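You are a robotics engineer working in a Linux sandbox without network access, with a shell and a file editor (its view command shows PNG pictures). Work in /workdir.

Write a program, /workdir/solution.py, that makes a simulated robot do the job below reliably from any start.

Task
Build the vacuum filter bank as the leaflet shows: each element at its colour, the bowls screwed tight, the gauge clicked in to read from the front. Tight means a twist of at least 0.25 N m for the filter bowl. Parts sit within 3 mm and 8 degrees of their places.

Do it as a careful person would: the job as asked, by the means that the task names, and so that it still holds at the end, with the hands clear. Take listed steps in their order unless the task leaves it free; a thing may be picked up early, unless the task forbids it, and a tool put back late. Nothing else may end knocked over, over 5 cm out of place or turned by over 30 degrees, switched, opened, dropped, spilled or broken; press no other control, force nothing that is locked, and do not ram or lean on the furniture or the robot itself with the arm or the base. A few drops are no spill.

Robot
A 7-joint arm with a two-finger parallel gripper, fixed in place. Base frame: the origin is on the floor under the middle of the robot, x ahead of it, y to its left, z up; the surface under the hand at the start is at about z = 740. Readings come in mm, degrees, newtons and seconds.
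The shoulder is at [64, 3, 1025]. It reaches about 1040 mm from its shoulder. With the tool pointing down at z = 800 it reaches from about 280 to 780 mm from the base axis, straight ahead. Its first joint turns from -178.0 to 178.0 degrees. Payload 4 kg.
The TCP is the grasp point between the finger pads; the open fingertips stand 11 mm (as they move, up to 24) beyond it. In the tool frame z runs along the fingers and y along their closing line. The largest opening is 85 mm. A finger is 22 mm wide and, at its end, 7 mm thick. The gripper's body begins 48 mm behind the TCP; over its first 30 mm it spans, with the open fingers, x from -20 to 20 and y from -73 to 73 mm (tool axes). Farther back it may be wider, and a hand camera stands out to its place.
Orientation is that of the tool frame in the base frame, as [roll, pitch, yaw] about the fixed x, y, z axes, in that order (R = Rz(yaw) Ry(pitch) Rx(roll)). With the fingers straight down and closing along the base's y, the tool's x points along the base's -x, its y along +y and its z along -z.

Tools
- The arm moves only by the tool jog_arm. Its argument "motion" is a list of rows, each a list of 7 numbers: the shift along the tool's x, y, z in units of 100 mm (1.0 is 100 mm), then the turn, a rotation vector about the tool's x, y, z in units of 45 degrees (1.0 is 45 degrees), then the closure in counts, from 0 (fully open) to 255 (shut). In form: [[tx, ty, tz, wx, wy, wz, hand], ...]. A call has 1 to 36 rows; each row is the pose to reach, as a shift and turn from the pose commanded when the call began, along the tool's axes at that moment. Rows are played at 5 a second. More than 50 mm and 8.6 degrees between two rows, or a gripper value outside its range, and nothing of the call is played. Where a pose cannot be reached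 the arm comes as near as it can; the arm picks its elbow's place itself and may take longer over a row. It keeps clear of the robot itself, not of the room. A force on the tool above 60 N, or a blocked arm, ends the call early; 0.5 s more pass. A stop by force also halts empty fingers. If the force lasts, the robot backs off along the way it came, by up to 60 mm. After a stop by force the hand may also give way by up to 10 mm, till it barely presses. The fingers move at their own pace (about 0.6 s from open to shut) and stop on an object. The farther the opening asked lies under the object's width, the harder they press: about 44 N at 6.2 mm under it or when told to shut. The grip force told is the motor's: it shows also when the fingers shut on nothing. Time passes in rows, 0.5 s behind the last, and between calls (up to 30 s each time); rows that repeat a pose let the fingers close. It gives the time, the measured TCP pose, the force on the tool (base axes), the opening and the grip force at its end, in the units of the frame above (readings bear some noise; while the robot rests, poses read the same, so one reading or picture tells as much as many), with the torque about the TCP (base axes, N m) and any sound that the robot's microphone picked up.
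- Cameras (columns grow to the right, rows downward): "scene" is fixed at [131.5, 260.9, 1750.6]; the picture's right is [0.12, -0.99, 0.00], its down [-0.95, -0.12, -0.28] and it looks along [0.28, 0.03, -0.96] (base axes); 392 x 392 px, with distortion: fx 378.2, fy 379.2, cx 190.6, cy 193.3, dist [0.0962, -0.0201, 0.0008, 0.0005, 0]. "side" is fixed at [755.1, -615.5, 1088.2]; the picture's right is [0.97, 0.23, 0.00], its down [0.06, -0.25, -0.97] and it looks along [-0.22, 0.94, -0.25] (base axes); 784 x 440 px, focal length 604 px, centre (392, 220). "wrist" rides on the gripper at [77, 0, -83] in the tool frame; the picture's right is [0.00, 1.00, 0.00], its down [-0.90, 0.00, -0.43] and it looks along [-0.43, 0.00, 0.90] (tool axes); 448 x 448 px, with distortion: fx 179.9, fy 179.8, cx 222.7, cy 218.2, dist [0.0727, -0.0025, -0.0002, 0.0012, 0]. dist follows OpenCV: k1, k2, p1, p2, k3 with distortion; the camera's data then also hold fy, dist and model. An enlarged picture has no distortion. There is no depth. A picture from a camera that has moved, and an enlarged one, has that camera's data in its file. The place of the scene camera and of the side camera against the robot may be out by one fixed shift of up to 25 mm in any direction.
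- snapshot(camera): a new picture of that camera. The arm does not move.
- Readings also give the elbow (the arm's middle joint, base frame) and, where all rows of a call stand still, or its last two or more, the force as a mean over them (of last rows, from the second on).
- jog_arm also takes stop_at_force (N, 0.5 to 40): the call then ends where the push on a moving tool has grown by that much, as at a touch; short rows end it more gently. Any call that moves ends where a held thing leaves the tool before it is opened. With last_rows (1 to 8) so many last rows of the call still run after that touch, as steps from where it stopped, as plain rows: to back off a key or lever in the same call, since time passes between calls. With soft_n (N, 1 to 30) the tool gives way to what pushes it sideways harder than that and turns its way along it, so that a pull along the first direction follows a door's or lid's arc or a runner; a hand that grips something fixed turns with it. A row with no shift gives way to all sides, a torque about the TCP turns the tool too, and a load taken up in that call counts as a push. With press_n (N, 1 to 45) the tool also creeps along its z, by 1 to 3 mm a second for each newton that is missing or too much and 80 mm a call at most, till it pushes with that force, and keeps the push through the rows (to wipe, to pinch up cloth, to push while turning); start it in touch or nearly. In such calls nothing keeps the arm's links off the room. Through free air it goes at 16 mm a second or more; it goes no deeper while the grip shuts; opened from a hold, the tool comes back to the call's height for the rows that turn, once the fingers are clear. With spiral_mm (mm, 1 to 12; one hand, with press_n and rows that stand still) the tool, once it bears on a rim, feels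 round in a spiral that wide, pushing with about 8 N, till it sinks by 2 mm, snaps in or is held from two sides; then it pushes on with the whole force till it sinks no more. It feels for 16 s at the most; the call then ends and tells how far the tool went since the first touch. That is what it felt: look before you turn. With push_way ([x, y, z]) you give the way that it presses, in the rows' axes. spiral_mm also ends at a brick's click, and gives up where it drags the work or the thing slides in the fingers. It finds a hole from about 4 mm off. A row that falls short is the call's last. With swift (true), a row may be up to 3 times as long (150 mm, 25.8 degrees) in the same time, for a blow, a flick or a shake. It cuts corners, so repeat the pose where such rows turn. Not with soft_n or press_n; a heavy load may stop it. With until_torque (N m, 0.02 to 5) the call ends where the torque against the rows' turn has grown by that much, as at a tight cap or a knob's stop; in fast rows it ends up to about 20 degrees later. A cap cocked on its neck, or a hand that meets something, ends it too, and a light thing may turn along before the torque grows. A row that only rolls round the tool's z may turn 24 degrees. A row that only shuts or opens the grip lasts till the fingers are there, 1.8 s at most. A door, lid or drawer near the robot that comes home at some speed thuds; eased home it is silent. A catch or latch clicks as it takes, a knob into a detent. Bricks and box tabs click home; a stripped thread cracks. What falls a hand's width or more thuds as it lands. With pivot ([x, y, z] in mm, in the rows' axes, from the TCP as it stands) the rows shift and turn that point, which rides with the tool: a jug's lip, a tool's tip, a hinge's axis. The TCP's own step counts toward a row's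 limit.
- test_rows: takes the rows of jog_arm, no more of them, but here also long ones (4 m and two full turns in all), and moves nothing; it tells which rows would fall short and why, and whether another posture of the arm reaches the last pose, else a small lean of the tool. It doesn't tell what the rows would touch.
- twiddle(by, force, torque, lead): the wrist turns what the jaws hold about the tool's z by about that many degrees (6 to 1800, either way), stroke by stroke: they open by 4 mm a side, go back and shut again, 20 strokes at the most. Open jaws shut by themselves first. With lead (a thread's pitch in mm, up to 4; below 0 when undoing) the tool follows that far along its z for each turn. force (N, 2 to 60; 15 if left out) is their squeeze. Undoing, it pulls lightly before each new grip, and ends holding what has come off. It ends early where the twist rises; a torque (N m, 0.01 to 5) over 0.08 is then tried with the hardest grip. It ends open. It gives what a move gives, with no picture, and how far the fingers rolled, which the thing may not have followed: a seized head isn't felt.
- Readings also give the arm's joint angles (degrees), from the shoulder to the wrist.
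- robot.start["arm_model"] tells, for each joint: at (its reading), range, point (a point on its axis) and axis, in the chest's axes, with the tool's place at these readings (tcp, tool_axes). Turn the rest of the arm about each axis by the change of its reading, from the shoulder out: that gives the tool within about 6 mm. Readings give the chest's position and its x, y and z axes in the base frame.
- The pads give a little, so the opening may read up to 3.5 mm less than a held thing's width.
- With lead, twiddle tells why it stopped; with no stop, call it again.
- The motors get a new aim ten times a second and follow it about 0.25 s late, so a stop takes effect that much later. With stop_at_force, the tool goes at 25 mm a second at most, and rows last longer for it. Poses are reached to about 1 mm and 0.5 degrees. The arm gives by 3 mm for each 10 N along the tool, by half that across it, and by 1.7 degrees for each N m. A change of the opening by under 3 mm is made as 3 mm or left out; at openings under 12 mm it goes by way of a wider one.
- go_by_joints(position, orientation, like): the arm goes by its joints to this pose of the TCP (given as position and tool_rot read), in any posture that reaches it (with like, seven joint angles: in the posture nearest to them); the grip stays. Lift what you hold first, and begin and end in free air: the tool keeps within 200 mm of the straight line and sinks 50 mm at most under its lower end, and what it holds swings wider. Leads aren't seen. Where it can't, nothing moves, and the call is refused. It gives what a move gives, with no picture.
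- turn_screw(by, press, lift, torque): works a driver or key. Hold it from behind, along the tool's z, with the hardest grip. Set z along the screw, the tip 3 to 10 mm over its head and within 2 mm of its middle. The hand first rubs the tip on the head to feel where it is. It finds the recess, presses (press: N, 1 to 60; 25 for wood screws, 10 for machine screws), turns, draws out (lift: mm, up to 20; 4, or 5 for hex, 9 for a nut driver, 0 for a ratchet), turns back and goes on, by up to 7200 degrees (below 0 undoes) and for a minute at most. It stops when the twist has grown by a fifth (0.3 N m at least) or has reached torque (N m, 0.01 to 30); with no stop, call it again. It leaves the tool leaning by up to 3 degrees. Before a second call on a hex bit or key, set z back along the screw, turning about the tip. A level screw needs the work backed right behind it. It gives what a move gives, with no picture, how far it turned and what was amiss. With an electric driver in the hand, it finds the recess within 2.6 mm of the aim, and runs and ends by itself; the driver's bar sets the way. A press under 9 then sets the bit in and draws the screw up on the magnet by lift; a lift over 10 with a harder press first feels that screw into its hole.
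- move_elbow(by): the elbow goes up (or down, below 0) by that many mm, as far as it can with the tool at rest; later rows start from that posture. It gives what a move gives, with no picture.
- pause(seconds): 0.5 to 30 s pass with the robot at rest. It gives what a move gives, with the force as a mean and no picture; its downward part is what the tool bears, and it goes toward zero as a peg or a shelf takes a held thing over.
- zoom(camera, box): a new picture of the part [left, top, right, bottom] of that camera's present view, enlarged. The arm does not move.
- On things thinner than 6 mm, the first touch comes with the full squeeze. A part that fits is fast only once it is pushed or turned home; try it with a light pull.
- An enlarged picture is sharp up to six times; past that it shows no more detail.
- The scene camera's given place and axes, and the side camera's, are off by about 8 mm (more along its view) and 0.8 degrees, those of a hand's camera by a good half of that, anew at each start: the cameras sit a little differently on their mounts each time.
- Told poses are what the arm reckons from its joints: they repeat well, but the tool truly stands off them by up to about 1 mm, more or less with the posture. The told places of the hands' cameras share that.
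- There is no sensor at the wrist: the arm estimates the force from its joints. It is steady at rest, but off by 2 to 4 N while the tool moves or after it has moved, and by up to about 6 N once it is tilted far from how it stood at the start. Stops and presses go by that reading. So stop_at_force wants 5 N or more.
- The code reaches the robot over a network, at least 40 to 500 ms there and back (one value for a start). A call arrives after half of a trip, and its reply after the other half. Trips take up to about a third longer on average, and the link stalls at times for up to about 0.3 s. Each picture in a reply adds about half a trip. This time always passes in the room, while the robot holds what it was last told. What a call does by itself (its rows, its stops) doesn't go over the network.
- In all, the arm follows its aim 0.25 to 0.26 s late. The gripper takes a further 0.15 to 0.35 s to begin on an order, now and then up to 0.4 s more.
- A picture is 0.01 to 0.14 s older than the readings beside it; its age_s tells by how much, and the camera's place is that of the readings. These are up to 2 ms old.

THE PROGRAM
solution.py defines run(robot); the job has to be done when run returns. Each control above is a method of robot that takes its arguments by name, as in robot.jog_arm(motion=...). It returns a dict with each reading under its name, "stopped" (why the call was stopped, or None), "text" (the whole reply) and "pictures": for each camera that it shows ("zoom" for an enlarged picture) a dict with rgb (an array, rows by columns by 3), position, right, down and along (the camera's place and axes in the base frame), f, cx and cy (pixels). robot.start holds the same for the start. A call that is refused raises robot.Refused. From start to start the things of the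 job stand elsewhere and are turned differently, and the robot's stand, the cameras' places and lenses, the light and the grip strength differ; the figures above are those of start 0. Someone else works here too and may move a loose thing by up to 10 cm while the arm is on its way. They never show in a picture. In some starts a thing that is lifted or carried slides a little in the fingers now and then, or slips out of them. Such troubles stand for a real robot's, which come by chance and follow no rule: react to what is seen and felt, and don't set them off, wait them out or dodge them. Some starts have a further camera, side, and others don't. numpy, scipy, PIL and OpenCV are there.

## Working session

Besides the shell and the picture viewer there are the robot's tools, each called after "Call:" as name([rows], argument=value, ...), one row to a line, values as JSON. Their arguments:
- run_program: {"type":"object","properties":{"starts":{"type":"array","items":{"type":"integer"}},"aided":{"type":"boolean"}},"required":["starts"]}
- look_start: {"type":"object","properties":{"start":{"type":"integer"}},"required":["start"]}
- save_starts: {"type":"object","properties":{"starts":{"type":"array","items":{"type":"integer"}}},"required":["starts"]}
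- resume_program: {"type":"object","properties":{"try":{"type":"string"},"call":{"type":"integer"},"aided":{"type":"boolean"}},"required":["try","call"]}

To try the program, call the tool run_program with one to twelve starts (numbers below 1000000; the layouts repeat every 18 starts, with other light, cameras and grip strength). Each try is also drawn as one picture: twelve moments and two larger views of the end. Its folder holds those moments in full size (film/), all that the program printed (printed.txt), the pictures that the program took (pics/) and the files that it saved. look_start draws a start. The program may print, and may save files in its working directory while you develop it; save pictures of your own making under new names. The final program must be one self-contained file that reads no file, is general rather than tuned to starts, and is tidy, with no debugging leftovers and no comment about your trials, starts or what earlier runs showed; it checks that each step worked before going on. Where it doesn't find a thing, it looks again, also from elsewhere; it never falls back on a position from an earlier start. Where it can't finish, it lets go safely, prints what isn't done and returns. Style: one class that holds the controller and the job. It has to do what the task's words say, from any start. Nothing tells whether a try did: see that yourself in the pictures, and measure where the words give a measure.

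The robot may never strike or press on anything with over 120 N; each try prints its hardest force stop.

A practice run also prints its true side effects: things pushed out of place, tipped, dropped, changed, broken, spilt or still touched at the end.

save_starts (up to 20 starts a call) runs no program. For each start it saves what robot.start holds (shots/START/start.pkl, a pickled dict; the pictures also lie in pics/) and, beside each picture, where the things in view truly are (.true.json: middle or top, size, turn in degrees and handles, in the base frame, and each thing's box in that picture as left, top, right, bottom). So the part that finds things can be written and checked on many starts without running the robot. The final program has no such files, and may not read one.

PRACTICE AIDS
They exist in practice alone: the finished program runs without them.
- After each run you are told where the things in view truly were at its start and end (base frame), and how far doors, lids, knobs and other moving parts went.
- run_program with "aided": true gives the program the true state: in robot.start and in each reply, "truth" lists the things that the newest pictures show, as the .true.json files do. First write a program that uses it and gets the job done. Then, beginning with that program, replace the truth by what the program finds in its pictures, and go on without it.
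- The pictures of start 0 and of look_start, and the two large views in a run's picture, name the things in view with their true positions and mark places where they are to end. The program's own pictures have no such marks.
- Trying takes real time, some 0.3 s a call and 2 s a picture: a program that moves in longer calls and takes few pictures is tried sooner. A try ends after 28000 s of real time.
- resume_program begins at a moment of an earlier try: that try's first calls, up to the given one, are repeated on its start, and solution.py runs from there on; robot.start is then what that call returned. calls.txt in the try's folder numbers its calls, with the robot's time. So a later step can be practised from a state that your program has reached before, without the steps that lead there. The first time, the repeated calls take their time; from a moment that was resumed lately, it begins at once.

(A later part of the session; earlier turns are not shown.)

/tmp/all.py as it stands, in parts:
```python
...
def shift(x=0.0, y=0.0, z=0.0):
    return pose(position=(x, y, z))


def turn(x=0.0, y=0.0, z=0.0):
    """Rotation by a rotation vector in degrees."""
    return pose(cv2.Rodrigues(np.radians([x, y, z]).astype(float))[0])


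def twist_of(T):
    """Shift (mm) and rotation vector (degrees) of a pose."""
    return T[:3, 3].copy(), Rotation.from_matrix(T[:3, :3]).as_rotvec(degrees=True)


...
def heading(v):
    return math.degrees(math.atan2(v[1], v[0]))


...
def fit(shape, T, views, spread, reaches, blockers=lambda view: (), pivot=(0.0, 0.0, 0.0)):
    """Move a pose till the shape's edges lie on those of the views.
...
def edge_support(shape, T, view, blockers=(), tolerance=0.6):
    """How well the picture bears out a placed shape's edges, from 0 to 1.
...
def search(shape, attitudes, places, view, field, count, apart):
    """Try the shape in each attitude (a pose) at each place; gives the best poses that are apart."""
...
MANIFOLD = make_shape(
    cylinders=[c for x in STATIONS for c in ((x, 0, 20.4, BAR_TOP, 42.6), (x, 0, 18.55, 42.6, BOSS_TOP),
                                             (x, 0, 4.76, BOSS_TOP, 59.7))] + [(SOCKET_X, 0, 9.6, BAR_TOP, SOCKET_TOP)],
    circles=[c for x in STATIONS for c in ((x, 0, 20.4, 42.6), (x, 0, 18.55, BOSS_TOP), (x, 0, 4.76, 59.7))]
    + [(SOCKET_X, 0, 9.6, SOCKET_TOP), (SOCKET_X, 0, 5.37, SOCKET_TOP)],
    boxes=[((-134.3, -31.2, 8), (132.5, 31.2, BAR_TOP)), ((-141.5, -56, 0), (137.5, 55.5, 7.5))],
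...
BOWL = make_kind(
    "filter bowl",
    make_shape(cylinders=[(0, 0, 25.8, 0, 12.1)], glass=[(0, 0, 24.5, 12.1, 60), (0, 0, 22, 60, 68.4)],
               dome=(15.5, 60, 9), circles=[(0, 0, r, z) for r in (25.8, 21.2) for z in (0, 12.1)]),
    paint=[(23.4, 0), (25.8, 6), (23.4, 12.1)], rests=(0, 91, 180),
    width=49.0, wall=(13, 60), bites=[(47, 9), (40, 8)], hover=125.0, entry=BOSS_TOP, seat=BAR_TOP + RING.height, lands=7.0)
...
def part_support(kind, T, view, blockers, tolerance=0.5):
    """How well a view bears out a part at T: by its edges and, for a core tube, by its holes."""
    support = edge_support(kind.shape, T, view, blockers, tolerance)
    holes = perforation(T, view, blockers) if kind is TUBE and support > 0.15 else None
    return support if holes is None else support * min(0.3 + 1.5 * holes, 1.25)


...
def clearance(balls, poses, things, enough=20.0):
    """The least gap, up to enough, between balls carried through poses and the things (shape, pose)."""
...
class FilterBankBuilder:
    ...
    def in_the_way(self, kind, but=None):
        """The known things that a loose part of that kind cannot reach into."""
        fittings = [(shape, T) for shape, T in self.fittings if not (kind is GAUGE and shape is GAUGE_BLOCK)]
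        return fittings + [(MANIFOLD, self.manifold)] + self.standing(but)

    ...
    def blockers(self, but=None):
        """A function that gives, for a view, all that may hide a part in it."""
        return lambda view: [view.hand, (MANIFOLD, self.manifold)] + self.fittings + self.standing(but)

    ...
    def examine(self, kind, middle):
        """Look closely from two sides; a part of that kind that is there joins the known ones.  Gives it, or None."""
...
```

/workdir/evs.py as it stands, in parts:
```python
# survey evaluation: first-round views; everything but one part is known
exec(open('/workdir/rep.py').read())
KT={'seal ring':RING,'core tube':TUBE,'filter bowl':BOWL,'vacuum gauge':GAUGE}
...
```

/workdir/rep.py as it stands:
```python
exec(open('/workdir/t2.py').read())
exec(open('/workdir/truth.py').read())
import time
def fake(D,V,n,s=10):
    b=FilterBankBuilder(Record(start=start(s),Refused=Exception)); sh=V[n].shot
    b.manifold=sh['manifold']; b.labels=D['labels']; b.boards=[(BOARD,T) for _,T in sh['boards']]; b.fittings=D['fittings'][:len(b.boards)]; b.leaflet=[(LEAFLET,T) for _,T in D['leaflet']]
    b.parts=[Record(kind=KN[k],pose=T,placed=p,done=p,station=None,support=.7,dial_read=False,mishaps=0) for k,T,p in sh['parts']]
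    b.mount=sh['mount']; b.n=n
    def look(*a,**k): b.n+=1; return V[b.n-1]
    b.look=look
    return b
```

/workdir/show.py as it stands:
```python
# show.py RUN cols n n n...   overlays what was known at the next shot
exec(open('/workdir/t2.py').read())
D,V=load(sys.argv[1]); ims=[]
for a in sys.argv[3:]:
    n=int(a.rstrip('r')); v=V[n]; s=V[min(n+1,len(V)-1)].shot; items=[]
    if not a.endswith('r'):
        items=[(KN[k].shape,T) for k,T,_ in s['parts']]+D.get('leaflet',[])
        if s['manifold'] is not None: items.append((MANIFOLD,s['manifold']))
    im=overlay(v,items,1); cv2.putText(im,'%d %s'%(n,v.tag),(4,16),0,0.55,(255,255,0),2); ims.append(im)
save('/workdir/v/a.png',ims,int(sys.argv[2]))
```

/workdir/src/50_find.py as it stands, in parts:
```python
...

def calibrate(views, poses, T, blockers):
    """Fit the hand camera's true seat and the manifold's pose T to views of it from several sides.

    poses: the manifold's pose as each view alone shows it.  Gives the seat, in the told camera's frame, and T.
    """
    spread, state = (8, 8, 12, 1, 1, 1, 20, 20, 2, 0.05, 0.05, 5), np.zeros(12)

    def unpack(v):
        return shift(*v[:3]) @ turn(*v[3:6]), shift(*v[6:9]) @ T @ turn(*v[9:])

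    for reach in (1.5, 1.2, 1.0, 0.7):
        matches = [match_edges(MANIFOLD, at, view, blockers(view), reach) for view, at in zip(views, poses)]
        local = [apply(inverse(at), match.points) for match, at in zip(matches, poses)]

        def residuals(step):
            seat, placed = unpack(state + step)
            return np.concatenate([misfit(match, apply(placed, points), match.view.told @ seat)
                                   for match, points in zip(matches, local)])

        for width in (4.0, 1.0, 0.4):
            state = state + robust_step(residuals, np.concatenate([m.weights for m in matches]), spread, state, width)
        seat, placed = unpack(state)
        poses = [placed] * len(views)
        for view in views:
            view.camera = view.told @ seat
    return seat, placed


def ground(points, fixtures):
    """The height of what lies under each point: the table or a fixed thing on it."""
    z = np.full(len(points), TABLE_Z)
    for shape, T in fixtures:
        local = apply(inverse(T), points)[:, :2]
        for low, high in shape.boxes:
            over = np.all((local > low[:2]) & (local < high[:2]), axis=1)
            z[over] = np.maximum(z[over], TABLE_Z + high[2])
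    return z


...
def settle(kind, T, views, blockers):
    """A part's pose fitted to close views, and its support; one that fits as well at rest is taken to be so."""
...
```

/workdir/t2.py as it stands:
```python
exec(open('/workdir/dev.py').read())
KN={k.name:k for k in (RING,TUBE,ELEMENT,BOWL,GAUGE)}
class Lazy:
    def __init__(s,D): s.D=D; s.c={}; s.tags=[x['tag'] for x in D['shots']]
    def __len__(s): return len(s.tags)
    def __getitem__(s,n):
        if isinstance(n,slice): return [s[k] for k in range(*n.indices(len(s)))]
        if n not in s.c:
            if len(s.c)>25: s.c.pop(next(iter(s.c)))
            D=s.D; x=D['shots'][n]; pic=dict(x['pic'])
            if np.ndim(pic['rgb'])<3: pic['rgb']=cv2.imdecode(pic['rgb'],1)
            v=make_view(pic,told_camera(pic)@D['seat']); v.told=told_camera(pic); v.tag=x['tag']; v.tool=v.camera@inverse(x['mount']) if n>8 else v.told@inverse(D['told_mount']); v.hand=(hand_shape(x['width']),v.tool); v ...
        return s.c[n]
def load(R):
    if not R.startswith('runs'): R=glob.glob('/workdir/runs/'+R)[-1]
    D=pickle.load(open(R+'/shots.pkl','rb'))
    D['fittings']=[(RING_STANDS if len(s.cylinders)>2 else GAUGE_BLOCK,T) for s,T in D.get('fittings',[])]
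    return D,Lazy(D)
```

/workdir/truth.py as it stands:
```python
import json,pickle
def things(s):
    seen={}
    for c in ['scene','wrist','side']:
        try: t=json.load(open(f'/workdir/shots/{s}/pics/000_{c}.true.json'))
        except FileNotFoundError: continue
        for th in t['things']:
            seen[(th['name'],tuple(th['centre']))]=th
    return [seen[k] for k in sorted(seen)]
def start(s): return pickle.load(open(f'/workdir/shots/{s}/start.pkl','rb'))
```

View /workdir/v/a.png

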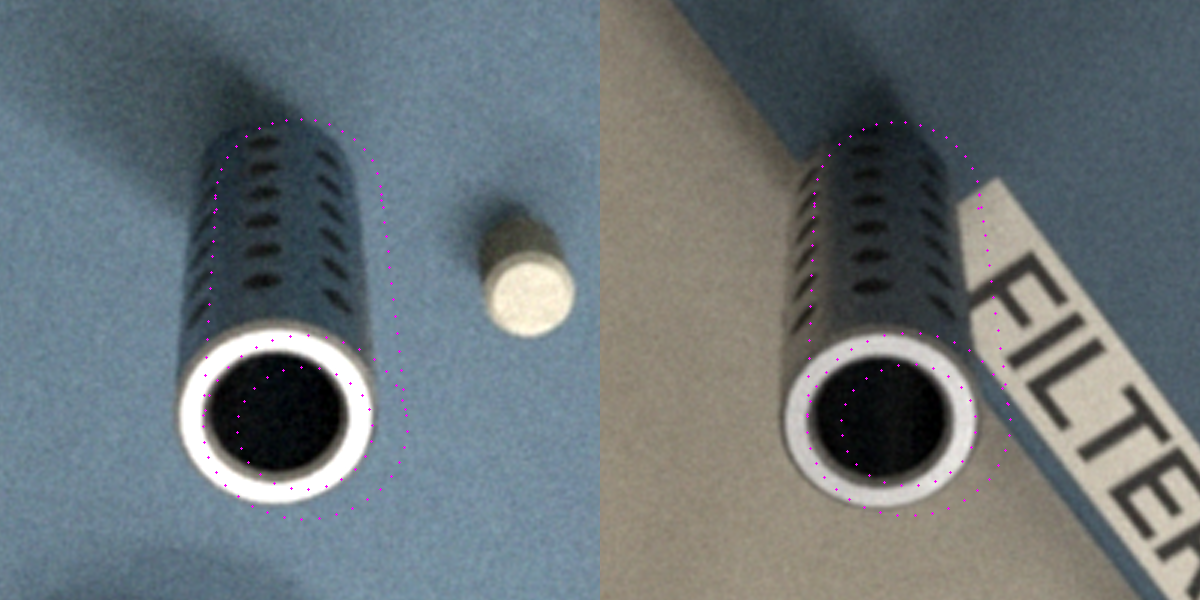

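```bash
cd /workdir && cat src/30_edges.py
```

```text
# ---------------------------------------------------------------- shapes and their edges

def circle_points(x, y, radius, z, count):
    a = np.linspace(0, 2 * np.pi, count, endpoint=False) + 0.03
    return np.stack([x + radius * np.cos(a), y + radius * np.sin(a), np.full_like(a, z)], 1)


def rectangle(x0, x1, y0, y1, z):
    corners = [(x0, y0, z), (x1, y0, z), (x1, y1, z), (x0, y1, z)]
    return list(zip(corners, corners[1:] + corners[:1]))


def make_shape(cylinders=(), circles=(), boxes=(), lines=(), glass=(), dome=None, bore=0.0):
    """A rigid shape, by what shows in pictures.

    cylinders and glass (which hides nothing): (x, y, radius, bottom, top), upright.
    circles: (x, y, radius, z).  boxes: (low corner, high corner).  lines: (from, to).
    dome: a rounded shoulder round the z axis (radius, z and size of the rounding).
    bore: the radius of a hole along the z axis that can be seen through.
    """
    points, tangents = [np.zeros((0, 3))], [np.zeros((0, 3))]
    for x, y, r, z in circles:
        points.append(circle_points(x, y, r, z, 24 if r < 7.3 else 36 if r < 14 else 56))
        tangents.append(np.cross(UP, points[-1] - (x, y, z)) / r)
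    for start, end in lines:
        start, end = np.array(start, float), np.array(end, float)
        length = np.linalg.norm(end - start)
        f = np.linspace(0.08, 0.92, 6 if length < 32 else 14 if length < 130 else 30)[:, None]
        points.append(start + f * (end - start))
        tangents.append(np.tile(unit(end - start), (len(f), 1)))
    cylinders, glass = (np.array(c, float).reshape(-1, 5) for c in (cylinders, glass))
    boxes = np.array(boxes, float).reshape(-1, 2, 3)
    corners = np.concatenate([boxes.reshape(-1, 3)] + [[(x - r, y - r, bottom), (x + r, y + r, top)]
                                                       for x, y, r, bottom, top in (*cylinders, *glass)])
    return Record(points=np.concatenate(points), tangents=np.concatenate(tangents), cylinders=cylinders, glass=glass,
                  boxes=boxes, dome=dome, bore=bore, bounds=np.array([corners.min(0), corners.max(0)]))


def hidden_by(shape, points, eye, grow=-0.3):
    """Which points have the shape between them and the eye (all in the shape's frame)."""
    ray = eye - points
    ray = np.where(np.abs(ray) < 1e-9, 1e-9, ray)
    hidden = np.zeros(len(points), bool)
    for x, y, r, bottom, top in shape.cylinders:
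        a, b = (bottom - grow - points[:, 2]) / ray[:, 2], (top + grow - points[:, 2]) / ray[:, 2]
        enter, leave = np.maximum(np.minimum(a, b), 0.0), np.minimum(np.maximum(a, b), 1.0)
        flat = points[:, :2] - (x, y)
        nearest = -(flat * ray[:, :2]).sum(1) / (ray[:, :2] ** 2).sum(1)
        passed = np.stack([np.minimum(np.maximum(nearest, enter), leave), enter, leave])
        radii = np.linalg.norm(flat + passed[..., None] * ray[:, :2], axis=2)
        hidden |= (enter < leave) & (radii[0] < r + grow) & (radii.max(0) > shape.bore - grow)
    for low, high in shape.boxes:
        a, b = (low - grow - points) / ray, (high + grow - points) / ray
        hidden |= np.maximum(np.minimum(a, b).max(1), 0.0) < np.minimum(np.maximum(a, b).min(1), 1.0)
    return hidden


def outline(shape, eye):
    """The shape's edge points and tangents, with its silhouettes, and which of them the eye sees."""
    points, tangents = [shape.points], [shape.tangents]
    for x, y, r, bottom, top in np.concatenate([shape.cylinders, shape.glass]):
        if top - bottom < 8.5:
            continue
        to_eye = eye[:2] - (x, y)
        distance = np.linalg.norm(to_eye)
        z = np.linspace(bottom + 1.5, top - 1.5, 5 if top - bottom < 25 else 14)
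        for side in (-1, 1):
            a = math.atan2(to_eye[1], to_eye[0]) + side * math.acos(min(1.0, r / max(distance, 1e-6)))
            reach = r if distance > r + 0.1 * abs(eye[2]) else 0.0
            points.append(np.stack([np.full_like(z, x + reach * math.cos(a)),
                                    np.full_like(z, y + reach * math.sin(a)), z], 1))
            tangents.append(np.tile(UP if reach else 0 * UP, (len(z), 1)))
    if shape.dome:
        r, z, size = shape.dome
        out = circle_points(0, 0, 1, 0, 56)
        to_eye = eye - (r + size / 2) * out - (z + size / 2) * UP
        slope = np.arctan(-(to_eye * out).sum(1) / np.where(to_eye[:, 2] == 0, 1e-9, to_eye[:, 2]))[:, None]
        points.append((r + size * np.cos(slope)) * out + (z + size * np.sin(slope)) * UP)
        tangents.append(np.cross(UP, out) * (slope > 0))
    points, tangents = np.concatenate(points), np.concatenate(tangents)
    return points, tangents, tangents.any(1) & ~hidden_by(shape, points, eye)


def unhidden(view, points, blockers):
    """Which base-frame points lie in the picture with none of the blockers (shape, pose) before them."""
    pixels = project(view, points)
    seen = inside(view, pixels) & (sample(view.open, pixels) > 0.5)
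    for shape, T in blockers:
        back = inverse(T)
        seen[seen] = ~hidden_by(shape, apply(back, points[seen]), apply(back, view.camera[:3, 3]), grow=0.3)
    return seen


def visible_edges(shape, T, view, blockers=()):
    """Base-frame points and tangents of a placed shape's edges that show in a view, and their share."""
    points, tangents, seen = outline(shape, apply(inverse(T), view.camera[:3, 3]))
    points, tangents = apply(T, points[seen]), tangents[seen] @ T[:3, :3].T
    seen = unhidden(view, points, blockers)
    return points[seen], tangents[seen], seen.mean() if len(seen) else 0.0


def pixels_per_mm(view, points):
    return view.focal[0] / np.linalg.norm(points - view.camera[:3, 3], axis=-1)


def edge_normals(view, points, tangents):
    """Pixels of base-frame edge points and the edges' normals in the picture."""
    pixels = project(view, points)
    along = unit(project(view, points + 0.2 * tangents) - pixels)
    return pixels, np.stack([-along[:, 1], along[:, 0]], 1)


def nearest_edges(view, pixels, normals, reach):
    """Search along each normal, up to reach pixels, for an edge that runs the same way.

    Gives the offsets of the edges found and a weight for each, from 0 to 1.
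    """
    steps = np.arange(-math.ceil(reach) - 1, math.ceil(reach) + 1.1, 0.5)
    along = np.stack([normals[:, 1], -normals[:, 0]], 1)
    grid = (pixels[:, None, None] + steps[None, :, None, None] * normals[:, None, None]
            + np.array([-1.5, 0.0, 1.5])[None, None, :, None] * along[:, None, None])
    gx, gy = sample(view.gx, grid).mean(2), sample(view.gy, grid).mean(2)
    across = np.linalg.norm(gx * normals[:, None, :1] + gy * normals[:, None, 1:], axis=2)
    askew = np.linalg.norm(gx * along[:, None, :1] + gy * along[:, None, 1:], axis=2)
    left, mid, right = across[:, :-2], across[:, 1:-1], across[:, 2:]
    quality = mid ** 2 / (mid ** 2 + 8 * askew[:, 1:-1] ** 2 + view.faint ** 2)
    merit = np.where((mid >= left) & (mid > right), quality * mid ** 0.3, 0.0)
    merit *= np.exp(-0.5 * (steps[1:-1] / (0.7 * reach)) ** 2)
    at = np.arange(len(pixels)), merit.argmax(1)
    bend = np.minimum(left[at] - 2 * mid[at] + right[at], -1e-6)
    offsets = steps[1:-1][at[1]] + 0.25 * np.clip((left[at] - right[at]) / bend, -1, 1)
    return offsets, np.where(merit[at] > 0, quality[at], 0.0)


def match_edges(shape, T, view, blockers, reach):
    """Pair a placed shape's edge points with edges of the picture up to reach mm away."""
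    points, tangents, share = visible_edges(shape, T, view, blockers)
    if len(points) < 4:
        return None
    pixels, normals = edge_normals(view, points, tangents)
    scale = pixels_per_mm(view, points)
    offsets, weights = nearest_edges(view, pixels, normals, float(np.clip(reach * scale.mean(), 2.0, 40.0)))
    return Record(view=view, points=points, normals=normals, found=pixels + offsets[:, None] * normals,
                  offsets=offsets, weights=weights, scale=scale, share=share)


def misfit(match, points, camera=None):
    """Distances (mm) of points from the picture's edges that they were paired with."""
    return ((project(match.view, points, camera) - match.found) * match.normals).sum(1) / match.scale


def robust_step(residuals, weights, spread, offset, width):
    """One robust Gauss-Newton step for residuals(step), with a prior of that spread on offset + step."""
    r = residuals(np.zeros(len(spread)))
    J = np.stack([(residuals(step) - r) / 0.01 for step in 0.01 * np.eye(len(spread))], 1)
    prior, step = 1.0 / np.square(spread), np.zeros(len(spread))
    for soft in (2.0 * width, width, width):
        w = weights / (1 + ((r + J @ step) / soft) ** 2) / max(0.6, width) ** 2
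        step = -np.linalg.solve(J.T @ (J * w[:, None]) + np.diag(prior), J.T @ (w * r) + prior * offset)
    return step


def fit(shape, T, views, spread, reaches, blockers=lambda view: (), pivot=(0.0, 0.0, 0.0)):
    """Move a pose till the shape's edges lie on those of the views.

    spread: how far it may be off, as x, y, z (mm) and turns about these axes (degrees) through pivot.
    """
    middle = apply(T, pivot)

    def mover(v):
        return shift(*(middle + v[:3])) @ turn(*v[3:]) @ shift(*-middle)

    state = np.zeros(6)
    for reach in reaches:
        matches = [match_edges(shape, mover(state) @ T, view, blockers(view), reach) for view in views]
        matches = [match for match in matches if match]
        if not matches:
            break
        undo = inverse(mover(state))

        def residuals(step):
            change = mover(state + step) @ undo
            return np.concatenate([misfit(match, apply(change, match.points)) for match in matches])

        width = max(0.3 * reach, 0.4 / matches[0].scale.mean())
        state = state + robust_step(residuals, np.concatenate([m.weights for m in matches]), spread, state, width)
    return mover(state) @ T


def edge_support(shape, T, view, blockers=(), tolerance=0.6):
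    """How well the picture bears out a placed shape's edges, from 0 to 1.

    Edges of every direction have to be there, and a good share of the shape has to be in view.
    """
    match = match_edges(shape, T, view, blockers, 1.5 * tolerance)
    if match is None:
        return 0.0
    borne = match.weights * np.exp(-0.5 * (match.offsets / np.maximum(tolerance * match.scale, 1.1)) ** 2)
    by_direction = np.linalg.solve(match.normals.T @ match.normals + np.eye(2), (match.normals.T * borne) @ match.normals)
    return float((borne.mean() + np.linalg.eigvals(by_direction).real.min()) / 2 * min(1.0, match.share / 0.6))


def blanked(view, things):
    """A copy of a view in which the places of these shapes are left out."""
    free = view.open.copy()
    for shape, T in things:
        pieces = [np.array(list(itertools.product(*box.T))) for box in shape.boxes]
        pieces += [np.concatenate([circle_points(x, y, r, z, 16) for z in (bottom, top)])
                   for x, y, r, bottom, top in (*shape.cylinders, *shape.glass)]
        for points in (apply(T, piece) for piece in pieces):
            hull = cv2.convexHull(np.clip(project(view, points), -4000, 4000).round().astype(np.int32))
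            cv2.fillConvexPoly(free, hull, 0.0)
            cv2.polylines(free, [hull], True, 0.0, int(min(3 + 2 * pixels_per_mm(view, points[0]), 15)))
    return Record(**{**vars(view), "open": free})


def direction_map(view, blur):
    """Per pixel, the direction of the edge there as a unit vector of the doubled angle; nil where flat."""
    xx, yy, xy = ((a * b).sum(2) for a, b in ((view.gx, view.gx), (view.gy, view.gy), (view.gx, view.gy)))
    field = np.dstack([xx - yy, 2 * xy]) * (view.open / (xx + yy + (1.5 * view.faint) ** 2))[..., None]
    field = cv2.GaussianBlur(field, (0, 0), blur)
    return np.pad((field[..., 0] + 1j * field[..., 1]).astype(np.complex64), 1)


def search(shape, attitudes, places, view, field, count, apart):
    """Try the shape in each attitude (a pose) at each place; gives the best poses that are apart."""
    if not len(places):
        return []
    eye, axes = view.camera[:3, 3], view.camera[:3, :3]
    cell = 0.22 * np.linalg.norm(places.mean(0) - eye)
    cells = np.unique(np.floor((places[:, :2] - places[:, :2].min(0)) / cell), axis=0, return_inverse=True)[1].ravel()
    scores = np.zeros((len(attitudes), len(places)), np.float32)
    for members in (np.flatnonzero(cells == k) for k in range(cells.max() + 1)):
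        middle = places[members].mean(0)
        moves = ((places[members] - middle) @ axes).astype(np.float32)[:, None]
        for k, attitude in enumerate(attitudes):
            T = shift(*middle) @ attitude
            points, tangents, seen = outline(shape, apply(inverse(T), eye))
            chosen = np.flatnonzero(seen)[::1 + seen.sum() // 100]
            points = apply(T, points[chosen])
            normals = edge_normals(view, points, tangents[chosen] @ T[:3, :3].T)[1]
            v = ((points - eye) @ axes).astype(np.float32) + moves
            depth = np.maximum(v[..., 2], 1.0)
            column, row = (np.clip(v[..., i] / depth * float(view.focal[i]) + float(view.centre[i] + 1.5),
                                   0, int(view.size[i]) + 1).astype(np.int32) for i in (0, 1))
            wanted = ((normals[:, 0] - 1j * normals[:, 1]) ** 2).astype(np.complex64)
            main = (wanted * wanted.sum().conjugate()).real > 0
            halves = np.stack([wanted * half / max(half.sum(), 8) for half in (main, ~main)], 1).astype(np.complex64)
            borne = (field.take(row * field.shape[1] + column) @ halves).real
            scores[k, members] = borne.mean(1) + borne.min(1)
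    found, turns = [], np.array([a[:3, :3] for a in attitudes])
    for _ in range(count):
        k, at = np.unravel_index(scores.argmax(), scores.shape)
        if scores[k, at] <= 0:
            break
        found.append((float(scores[k, at]), shift(*places[at]) @ attitudes[k]))
        alike = np.einsum("nij,ij->n", turns, turns[k]) > 1 + 2 * math.cos(math.radians(35))
        scores[np.ix_(alike, np.linalg.norm(places - places[at], axis=1) < apart)] = 0
    return found
```

```bash
cd /workdir && for s in 38 36 39 40; do echo == $s; grep "seat \|jaws " runs/042_start$s/log.txt | grep -v print | cut -c1-140; grep "confirm" runs/042_start$s/log.txt | cut -d']' -f2,3 | cut -c9- | tr '\n' ';'; echo; grep "examine" runs/042_start$s/log.txt | grep -o "tilt', [0-9.]*, [0-9.]*" | awk '{print $3}' | tr '\n' ' '; echo; done; python3 show.py 042_start38 4 21 22 23 24 25 26 64 65
```

```text
== 38
[  98 c18 #7] seat [-3.5, -4.3, -8.9] [-0.0, -0.5, 0.7] manifold [373.3, 311.1, 738.0] [0.1, 0.1, -52.0]
[ 111 c20 #8] jaws -1.4
[ 914 c325 #97] !! TROUBLE in install : the jaws did not shut on the filter bowl
 0.84 [-0.6, 1.2, -0.0]; 0.84 [0.8, 0.3, -0.0]; 0.73 [-2.1, 1.2, 0.0]; 0.29 [0.0, 0.0, 0.0]; 0.85 [-1.4, 0.7, -0.0]; 0.26 [0.0, 0.0, 0.0]; 0.85 [-1.5, -0.0, -0.0]; 0.78 [-1.6, 0.6, -0.0]; 0.72 [-2.4, -0.1, 0.0]; 0.77 [-1.2, 1.8, -0.0]; 0.81 [-1.6, 0.1, 0.0]; 0.54 [-0.0, 1.1, -0.0]; 0.55 [0.3, 0.5, -0.0]; 0.48 [1.4, -0.0, -0.0]; 0.53 [4.0, -0.9, 0.0]; 0.5 [0.2, 0.8, -0.0]; 0.88 [-1.0, 0.5, -0.0]; 0.8 [-0.7, 0.3, -0.0];
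0.65 0.62 0.61 0.57 0.6 0.63 0.55 0.59 0.55 0.49 0.5 0.5 0.66 0.62 0.6 0.61 0.46 0.52 0.6 
== 36
[  72 c18 #7] seat [0.1, -1.0, 2.6] [-0.4, -0.0, -0.4] manifold [506.4, 236.1, 739.5] [0.0, -0.1, -48.5]
[  74 c20 #8] jaws 0.28
[ 637 c248 #86] !! TROUBLE in install : the jaws did not shut on the filter element
 0.91 [0.1, 0.6, -0.0]; 0.9 [0.3, 0.0, -0.0]; 0.9 [0.7, -0.3, -0.0]; 0.98 [0.6, 0.3, -0.0]; 0.94 [1.1, -0.5, -0.0]; 0.92 [-0.3, 0.1, -0.0]; 0.09 [0.0, 0.0, 0.0]; 0.79 [-0.2, 0.2, -0.0]; 0.79 [0.2, 0.4, -0.0]; 0.77 [0.4, 0.1, -0.0]; 0.85 [0.6, -0.7, -0.0]; 0.89 [0.6, -0.5, -0.0]; 0.7 [-0.2, -0.1, 0.0]; 0.06 [0.0, 0.0, 0.0]; 0.51 [0.8, 0.6, -0.0]; 0.73 [0.2, -0.2, 0.0]; 0.77 [0.4, -0.1, 0.0]; 0.68 [0.3, 0.5, -0.0]; 0.71 [0.1, -0.1, 0.0]; 0.87 [0.7, 0.2, -0.0];
0.91 0.93 0.92 0.96 1.01 0.83 0.83 0.8 0.79 0.65 0.72 0.65 0.85 0.76 0.74 0.76 0.66 0.7 0.72 0.69 
== 39
[  71 c18 #7] seat [-0.1, 4.7, -5.0] [-0.1, -0.2, 0.3] manifold [514.6, 303.8, 739.3] [0.0, -0.1, -47.7]
[  74 c20 #8] jaws -0.44
 0.84 [-0.0, 0.5, -0.0]; 0.84 [-0.3, 0.6, -0.0]; 0.81 [-0.0, 0.5, -0.0]; 0.97 [-0.1, 1.3, -0.0]; 0.93 [-0.8, 0.6, 0.0]; 0.85 [-0.2, 0.6, -0.0]; 0.74 [-0.3, 0.3, -0.0]; 0.79 [-0.3, 0.3, -0.0]; 0.79 [-0.3, 0.3, -0.0]; 0.49 [0.4, 0.2, 0.0]; 0.55 [-0.3, 0.7, 0.0]; 0.5 [0.1, 0.5, 0.0]; 0.55 [0.2, 0.5, 0.0]; 0.15 [0.0, 0.0, 0.0]; 0.57 [0.3, 0.4, -0.0]; 0.55 [0.5, -0.3, -0.0]; 0.53 [-0.1, 0.4, 0.0]; 0.8 [0.0, 0.3, -0.0];
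0.83 0.88 0.81 0.84 0.73 0.7 0.68 0.56 0.52 0.56 0.72 0.76 0.86 0.58 0.59 0.59 0.64 0.58 
== 40
[  73 c18 #7] seat [2.8, -1.3, -2.1] [-0.3, 0.1, 0.5] manifold [423.7, 355.5, 739.9] [0.2, 0.1, -42.1]
[  76 c20 #8] jaws -0.85
 0.83 [-1.2, -0.8, -0.0]; 0.88 [-0.7, 0.2, 0.0]; 0.9 [-1.8, 0.2, 0.0]; 1.04 [-1.3, 0.7, -0.0]; 0.93 [-0.2, 0.5, -0.0]; 1.0 [-0.7, 1.0, -0.0]; 0.85 [0.7, -1.0, -0.0]; 0.94 [-0.3, 0.8, 0.0]; 0.82 [-1.8, -0.3, -0.0]; 0.79 [-1.2, -0.1, 0.0]; 0.85 [-0.7, 0.0, -0.0]; 0.84 [-0.0, 0.1, -0.0]; 0.84 [-1.0, -0.0, -0.0]; 0.69 [-0.2, 0.6, 0.0]; 0.71 [-0.6, -0.2, 0.0]; 0.06 [0.0, 0.0, 0.0]; 0.65 [1.7, -0.1, 0.0]; 0.7 [-0.5, 0.2, 0.0]; 0.87 [-0.6, -0.3, 0.0];
0.87 0.83 0.83 0.86 0.78 0.75 0.79 0.66 0.63 0.79 0.64 0.84 0.74 0.84 0.86 0.78 0.78 0.64 0.63 
```

```bash
cd /workdir && cat src/20_cam.py | sed -n 1,54p; cat > /tmp/cal.py <<'E'
exec(open('/workdir/rep.py').read())
import inspect
src=open('/workdir/src/50_find.py').read()
a=src.index('def calibrate('); b=src.index('def ground(')
def variant(zs,tilt=0.05):
    g=dict(globals()); exec(src[a:b].replace('20, 20, 2, 0.05, 0.05, 5','20, 20, %g, %g, %g, 5'%(zs,tilt,tilt)),g); return g['calibrate']
for run in sys.argv[1:]:
    D,V=load(run); cal=[n for n,t in enumerate(V.tags) if t=='cal']
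    ex=[n for n,t in enumerate(V.tags) if t=='examine' and V.tags[n+1]=='examine' and len(D['shots'][n+2]['parts'])>len(D['shots'][n+1]['parts'])][:13]
    for zs,z0,tilt in ((2,740,.05),(0.001,740,.05),(0.001,739.5,.001)):
        views=[V[n] for n in cal]; M=D['manifold']; M=D['shots'][cal[-1]+1]['manifold']
        for v in views: v.camera=v.told@D['seat']
        level=shift(*M[:2,3],z0)@turn(z=heading(M[:3,0]))
        seat,T=variant(zs,tilt)(views,[M]*len(views),level,lambda v:[v.hand])
        ms=np.mean([edge_support(MANIFOLD,T,v,[v.hand],.5) for v in views])
        S=[]
        for n in ex:
            k,P,_=D['shots'][n+2]['parts'][-1]; kind=KN[k]; vs=[V[n],V[n+1]]
            for v in vs: v.camera=v.told@seat
            S.append(settle(kind,P,vs,lambda v:[v.hand])[1])
        print(run,zs,'seat',seat[:3,3].round(1),twist_of(seat)[1].round(2),'z %.1f'%T[2,3],'man %.2f'%ms,'parts %.3f'%np.mean(S),np.round(S,2),flush=True)
E
(python3 /tmp/cal.py 042_start38 042_start36 042_start39 042_start45 > /tmp/c1.txt 2>&1 &  python3 /tmp/cal.py 042_start40 042_start41 042_start43 042_start22 > /tmp/c2.txt 2>&1; wait); cat /tmp/c1.txt /tmp/c2.txt
```

```text
# ---------------------------------------------------------------- cameras

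def told_camera(picture):
    """Pose of a picture's camera as told: x right, y down, z along the view."""
    u, _, vt = np.linalg.svd(np.array([picture["right"], picture["down"], picture["along"]], float).T)
    return pose(u @ vt, picture["position"])


def make_view(picture, camera):
    """A picture, freed of distortion, with its lens data, its camera's pose and its colour gradients."""
    rgb = np.asarray(picture["rgb"], np.float32)
    focal = np.array([picture["f"], picture.get("fy", picture["f"])], float)
    centre = np.array([picture["cx"], picture["cy"]], float) - 0.5
    shown = np.ones(rgb.shape[:2], np.float32)
    if "dist" in picture:
        lens = np.array([[focal[0], 0, centre[0]], [0, focal[1], centre[1]], [0, 0, 1]])
        maps = cv2.initUndistortRectifyMap(lens, np.array(picture["dist"], float), None, lens,
                                           rgb.shape[1::-1], cv2.CV_32FC1)
        rgb = cv2.remap(rgb, *maps, cv2.INTER_LINEAR, borderMode=cv2.BORDER_REPLICATE)
        shown = cv2.remap(shown, *maps, cv2.INTER_NEAREST)
    tone = cv2.GaussianBlur(np.sqrt(rgb + 4.0), (0, 0), 0.8)
    gx, gy = (cv2.Scharr(tone, cv2.CV_32F, dx, 1 - dx, scale=1 / 32) for dx in (1, 0))
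    grain = float(np.percentile(np.sqrt((gx ** 2 + gy ** 2).sum(2)), 35))
    return Record(rgb=rgb, open=shown, gx=gx, gy=gy, faint=max(0.06, 2.2 * grain), camera=camera,
                  size=np.array(rgb.shape[1::-1]), focal=focal, centre=centre)


def project(view, points, camera=None):
    """Pixels of base-frame points; points behind the camera land far outside."""
    camera = view.camera if camera is None else camera
    v = (np.asarray(points, float) - camera[:3, 3]) @ camera[:3, :3]
    return view.centre + view.focal * v[..., :2] / np.maximum(v[..., 2:], 1e-3)


def on_level(view, pixels, z):
    """Where the rays of pixels meet the level plane at height z."""
    flat = (np.asarray(pixels, float) - view.centre) / view.focal
    rays = np.concatenate([flat, np.ones_like(flat[..., :1])], -1) @ view.camera[:3, :3].T
    return view.camera[:3, 3] + rays * (z - view.camera[2, 3]) / np.minimum(rays[..., 2:], -0.02)


def inside(view, pixels, margin=2.0):
    return np.all((pixels >= margin) & (pixels <= view.size - 1 - margin), axis=-1)


def sample(image, pixels):
    """Bilinear samples of an image at an array of pixels."""
    flat = np.clip(pixels, -1e4, 1e4).reshape(1, -1, 2).astype(np.float32)
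    parts = [cv2.remap(image, flat[:, k:k + 30000], None, cv2.INTER_LINEAR, borderMode=cv2.BORDER_REPLICATE)[0]
             for k in range(0, flat.shape[1], 30000)]
    values = np.concatenate(parts) if parts else np.zeros((0,) + image.shape[2:], image.dtype)
    return values.reshape(pixels.shape[:-1] + image.shape[2:])
042_start38 2 seat [-3.5 -4.4 -8.9] [-0.04 -0.5   0.7 ] z 738.0 man 0.61 parts 0.573 [0.65 0.62 0.62 0.57 0.59 0.63 0.55 0.59 0.49 0.49 0.51 0.5  0.63]
042_start38 0.001 seat [ -3.5  -3.5 -10.9] [ 0.03 -0.45  0.5 ] z 740.0 man 0.56 parts 0.563 [0.64 0.58 0.61 0.59 0.6  0.61 0.56 0.5  0.46 0.51 0.5  0.51 0.66]
042_start38 0.001 seat [ -3.6  -3.8 -10.3] [-0.02 -0.42  0.53] z 739.5 man 0.58 parts 0.567 [0.65 0.6  0.59 0.59 0.6  0.61 0.56 0.5  0.48 0.51 0.51 0.52 0.65]
042_start36 2 seat [ 0.1 -1.   2.6] [-0.43 -0.   -0.43] z 739.5 man 0.77 parts 0.834 [0.91 0.93 0.93 0.96 1.01 0.83 0.83 0.8  0.79 0.65 0.72 0.65 0.85]
042_start36 0.001 seat [ 0.2 -0.6  2.2] [-0.38 -0.01 -0.42] z 740.0 man 0.77 parts 0.837 [0.91 0.94 0.93 0.96 1.01 0.84 0.82 0.8  0.79 0.66 0.71 0.66 0.85]
042_start36 0.001 seat [ 0.2 -1.   2.6] [-0.44 -0.01 -0.43] z 739.5 man 0.77 parts 0.834 [0.91 0.93 0.93 0.96 1.01 0.83 0.83 0.8  0.79 0.65 0.72 0.65 0.84]
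042_start39 2 seat [-0.1  4.7 -5. ] [-0.07 -0.18  0.34] z 739.3 man 0.69 parts 0.728 [0.83 0.88 0.81 0.84 0.73 0.7  0.68 0.56 0.52 0.56 0.72 0.76 0.86]
042_start39 0.001 seat [-0.1  5.1 -5.5] [-0.02 -0.18  0.38] z 740.0 man 0.68 parts 0.730 [0.84 0.88 0.81 0.85 0.73 0.7  0.66 0.57 0.53 0.57 0.71 0.77 0.87]
042_start39 0.001 seat [-0.   4.8 -5.1] [-0.07 -0.19  0.37] z 739.5 man 0.69 parts 0.729 [0.83 0.88 0.81 0.84 0.73 0.71 0.67 0.56 0.52 0.57 0.71 0.76 0.87]
042_start45 2 seat [7.3 2.7 1.3] [0.05 0.09 0.36] z 739.0 man 0.71 parts 0.674 [0.75 0.66 0.63 0.68 0.61 0.74 0.74 0.77 0.59 0.61 0.58 0.6  0.81]
042_start45 0.001 seat [7.5 3.1 0.5] [0.1  0.09 0.26] z 740.0 man 0.69 parts 0.672 [0.72 0.67 0.64 0.69 0.62 0.75 0.75 0.75 0.6  0.6  0.55 0.59 0.81]
042_start45 0.001 seat [7.4 2.9 0.9] [0.07 0.07 0.33] z 739.5 man 0.70 parts 0.675 [0.74 0.68 0.64 0.69 0.62 0.75 0.74 0.76 0.59 0.61 0.56 0.59 0.81]
042_start40 2 seat [ 2.8 -1.3 -2.1] [-0.27  0.08  0.48] z 739.9 man 0.76 parts 0.770 [0.87 0.83 0.83 0.86 0.78 0.75 0.79 0.66 0.63 0.79 0.64 0.84 0.74]
042_start40 0.001 seat [ 2.8 -1.3 -2.2] [-0.27  0.08  0.48] z 740.0 man 0.77 parts 0.769 [0.87 0.83 0.83 0.86 0.78 0.75 0.79 0.66 0.63 0.79 0.63 0.84 0.74]
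042_start40 0.001 seat [ 2.7 -1.9 -1.8] [-0.37  0.1   0.5 ] z 739.5 man 0.76 parts 0.768 [0.87 0.82 0.83 0.86 0.78 0.75 0.77 0.66 0.63 0.78 0.65 0.84 0.73]
042_start41 2 seat [-0.8  0.2 -3.4] [-0.02  0.26 -0.36] z 739.3 man 0.75 parts 0.804 [0.83 0.9  0.85 0.97 0.89 0.94 0.8  0.75 0.67 0.7  0.68 0.71 0.76]
042_start41 0.001 seat [-0.9  0.6 -4. ] [ 0.03  0.24 -0.23] z 740.0 man 0.72 parts 0.810 [0.84 0.91 0.86 0.98 0.89 0.94 0.8  0.76 0.67 0.7  0.68 0.72 0.77]
042_start41 0.001 seat [-0.8  0.2 -3.7] [-0.04  0.25 -0.31] z 739.5 man 0.74 parts 0.808 [0.83 0.91 0.86 0.98 0.89 0.94 0.8  0.76 0.67 0.7  0.68 0.72 0.77]
042_start43 2 seat [ 3.8  0.  -8.4] [0.12 0.13 0.03] z 739.4 man 0.78 parts 0.799 [0.9  0.91 0.94 1.02 0.92 0.8  0.77 0.79 0.67 0.7  0.67 0.64 0.67]
042_start43 0.001 seat [ 3.8  0.4 -8.8] [0.17 0.09 0.1 ] z 740.0 man 0.77 parts 0.802 [0.9  0.91 0.95 1.02 0.92 0.8  0.78 0.78 0.67 0.7  0.67 0.64 0.7 ]
042_start43 0.001 seat [ 3.8  0.  -8.4] [0.11 0.11 0.04] z 739.5 man 0.77 parts 0.800 [0.9  0.91 0.94 1.02 0.92 0.8  0.77 0.79 0.67 0.7  0.67 0.64 0.68]
042_start22 2 seat [ 0.5 -2.5 -5.3] [-0.57 -0.1  -0.07] z 739.9 man 0.76 parts 0.790 [0.91 0.91 0.89 0.99 0.78 0.79 0.59 0.64 0.59 0.78 0.8  0.92 0.68]
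042_start22 0.001 seat [ 0.5 -2.4 -5.4] [-0.56 -0.11 -0.06] z 740.0 man 0.77 parts 0.790 [0.91 0.91 0.9  0.99 0.78 0.79 0.59 0.64 0.59 0.78 0.8  0.92 0.68]
042_start22 0.001 seat [ 0.3 -2.8 -5. ] [-0.62 -0.07 -0.06] z 739.5 man 0.76 parts 0.797 [0.9  0.91 0.88 0.99 0.78 0.79 0.59 0.63 0.6  0.78 0.79 0.91 0.8 ]
```

```bash
cd /workdir && cat evs.py; cat ed.py; grep -h "examine" runs/042_start*/log.txt | grep -c None$; grep -h "examine filter bowl" runs/04[12]_start*/log.txt | grep -o "tilt', [0-9.]*, [0-9.]*" | awk '{print $3}' | sort -n | tr '\n' ' '
```

```text
# survey evaluation: first-round views; everything but one part is known
exec(open('/workdir/rep.py').read())
KT={'seal ring':RING,'core tube':TUBE,'filter bowl':BOWL,'vacuum gauge':GAUGE}
for R in sys.argv[1:]:
    D,V=load(R); s=int(R.split('start')[1])
    ns=[k for k,t in enumerate(V.tags) if t=='survey'][:3]
    last=V.tags.index('confirm')
    b=fake(D,V,last); allp=list(b.parts)
    out=[]
    for kind in KINDS:
        b.parts=[p for p in allp if KINDS.index(p.kind)<KINDS.index(kind)]
        S=sorted([x for n in ns for x in find_parts(kind,b.without_known(V[n],kind,False),b.fixtures(),b.labels)],key=lambda x:-x[0])
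        tr=[np.array(t['centre']) for t in things(s) if KT.get(t['name'],ELEMENT if 'element' in t['name'] else None) is kind]
        def best(S,c): return max([x for x,T in S if np.linalg.norm((middle_of(kind,T)-c)[:2])<14]+[0])
        def false(S): return [round(x,2) for x,T in S if all(np.linalg.norm((middle_of(kind,T)-c)[:2])>0.4*kind.width+14 for c in tr)][:3]
        b.parts=allp
        S2=sorted([x for n in ns for x in find_parts(kind,b.without_known(V[n],kind,False),b.fixtures(),b.labels)],key=lambda x:-x[0])
        print(R,kind.name[-7:],'true',[round(best(S,c),2) for c in tr],'false',false(S),'left',[(round(x,2),middle_of(kind,T)[:2].round().astype(int).tolist()) for x,T in S2[:2] if x>.25],flush=True)
def sub(f,a,b):
    f='/workdir/'+(f if '/' in f or f.endswith('.py') else __import__('glob').glob('/workdir/src/%s_*.py'%f)[0][9:])
    s=open(f).read(); assert s.count(a)==1,(f,s.count(a),a); open(f,'w').write(s.replace(a,b))
def method(f,name,new):
    import re,glob
    f=glob.glob('/workdir/src/%s_*.py'%f)[0]; s=open(f).read()
    m=re.search(r'^( *)def %s\(.*?\n(?=\n*\1(?:def |# -----|@)|\n*[^ \n]|\n*\Z)'%name,s,re.S|re.M); assert m,name
    open(f,'w').write(s[:m.start()]+new.lstrip('\n')+s[m.end():])
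25
0.46 0.49 0.5 0.5 0.52 0.52 0.54 0.54 0.55 0.56 0.56 0.56 0.56 0.57 0.57 0.57 0.58 0.58 0.58 0.58 0.58 0.58 0.59 0.59 0.59 0.59 0.59 0.59 0.59 0.6 0.6 0.6 0.6 0.6 0.6 0.6 0.6 0.6 0.6 0.6 0.6 0.6 0.6 0.6 0.6 0.61 0.61 0.61 0.61 0.61 0.61 0.61 0.61 0.61 0.62 0.62 0.62 0.62 0.62 0.62 0.63 0.63 0.63 0.63 0.63 0.63 0.63 0.63 0.64 0.64 0.64 0.64 0.64 0.64 0.64 0.64 0.64 0.64 0.64 0.64 0.64 0.64 0.64 0.65 0.65 0.65 0.65 0.65 0.65 0.65 0.65 0.66 0.66 0.66 0.66 0.67 0.67 0.67 0.67 0.67 0.67 0.67 0.67 0.68 0.68 0.68 0.68 0.68 0.68 0.68 0.69 0.69 0.69 0.69 0.69 0.69 0.7 0.7 0.7 0.7 0.7 0.7 0.7 0.7 0.71 0.71 0.72 0.72 0.72 0.75 
```

```bash
cd /workdir && cat > evx.py <<'E'
# replay of two-view examines: plain and nudged support
exec(open('/workdir/rep.py').read())
import re
def nudged(kind,T,views,blockers,s=1.0):
    return np.mean([part_support(kind,fit(kind.shape,T,[v],(s,s,.01,.01,.01,.01),(1.5,1,.7,.5),blockers),v,blockers(v)) for v in views])
orig=settle
for R in sys.argv[1:]:
    D,V=load(R); prev=-9
    for l in open('/workdir/runs/%s/log.txt'%R):
        m=re.match(r'\[ *\d+ c\d+ #(\d+)\] examine (.*?) \[(.*?)\] -> (.*)',l)
        if not m: continue
        n=int(m[1]); two=V.tags[n-1]=='examine' and n-1!=prev; prev=n
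        if not two: continue
        kind=KN[m[2]]; mid=np.array([float(x) for x in m[3].split()]); found=m[4]!='None'
        if found and kind is not BOWL and float(re.search(r"tilt', [\d.]+, ([\d.]+)",l)[1])>0.66: continue
        b=fake(D,V,n-1); rec=[]
        def settle(kind,T,views,blockers):
            P,s=orig(kind,T,views,blockers); rec.append((s,nudged(kind,P,views,blockers),clearance(kind.balls,[P],b.boards+b.in_the_way(kind))>-3)); return P,s
        b.examine(kind,mid)
        ok=[r for r in rec if r[2]] or [(0,0,0)]
        print(R,n,kind.name,found,'%.2f %.2f'%(max(r[0] for r in ok),max(r[1] for r in ok)),flush=True)
E
(python3 evx.py 042_start38 042_start36 042_start39 042_start45 042_start18 042_start30 > /tmp/c1.txt 2>&1 &  python3 evx.py 042_start40 042_start41 042_start43 042_start22 042_start32 042_start42 > /tmp/c2.txt 2>&1; wait); cat /tmp/c1.txt /tmp/c2.txt | grep False | cut -c5-; cat /tmp/c1.txt /tmp/c2.txt | grep True | awk '{print $(NF-3),$(NF-1),$NF}' | sort -k2 | head -40 | tr '\n' ';'
```

```text
start38 108 filter bowl False 0.43 0.54
start38 111 filter bowl False 0.44 0.56
start36 73 filter element False 0.22 0.22
start36 75 filter element False 0.29 0.28
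start18 75 filter element False 0.00 0.00
start18 77 filter element False 0.28 0.27
start40 27 filter element False 0.32 0.33
start41 30 filter element False 0.31 0.32
start22 27 filter element False 0.20 0.21
start22 30 filter element False 0.30 0.31
start22 32 filter element False 0.21 0.22
bowl 0.46 0.59;bowl 0.49 0.56;bowl 0.50 0.53;bowl 0.50 0.54;bowl 0.52 0.53;bowl 0.52 0.54;element 0.55 0.69;element 0.55 0.69;bowl 0.56 0.56;bowl 0.56 0.59;bowl 0.56 0.61;tube 0.56 0.69;tube 0.57 0.63;bowl 0.57 0.72;bowl 0.58 0.57;bowl 0.58 0.59;bowl 0.58 0.59;bowl 0.59 0.59;bowl 0.59 0.60;bowl 0.59 0.62;bowl 0.59 0.63;element 0.59 0.68;element 0.59 0.74;bowl 0.60 0.60;gauge 0.60 0.60;tube 0.60 0.62;bowl 0.60 0.63;bowl 0.60 0.65;bowl 0.60 0.67;tube 0.60 0.68;bowl 0.61 0.61;bowl 0.61 0.61;bowl 0.61 0.62;bowl 0.61 0.63;tube 0.61 0.65;bowl 0.61 0.66;ring 0.61 0.75;bowl 0.62 0.62;tube 0.62 0.67;bowl 0.62 0.70;
```

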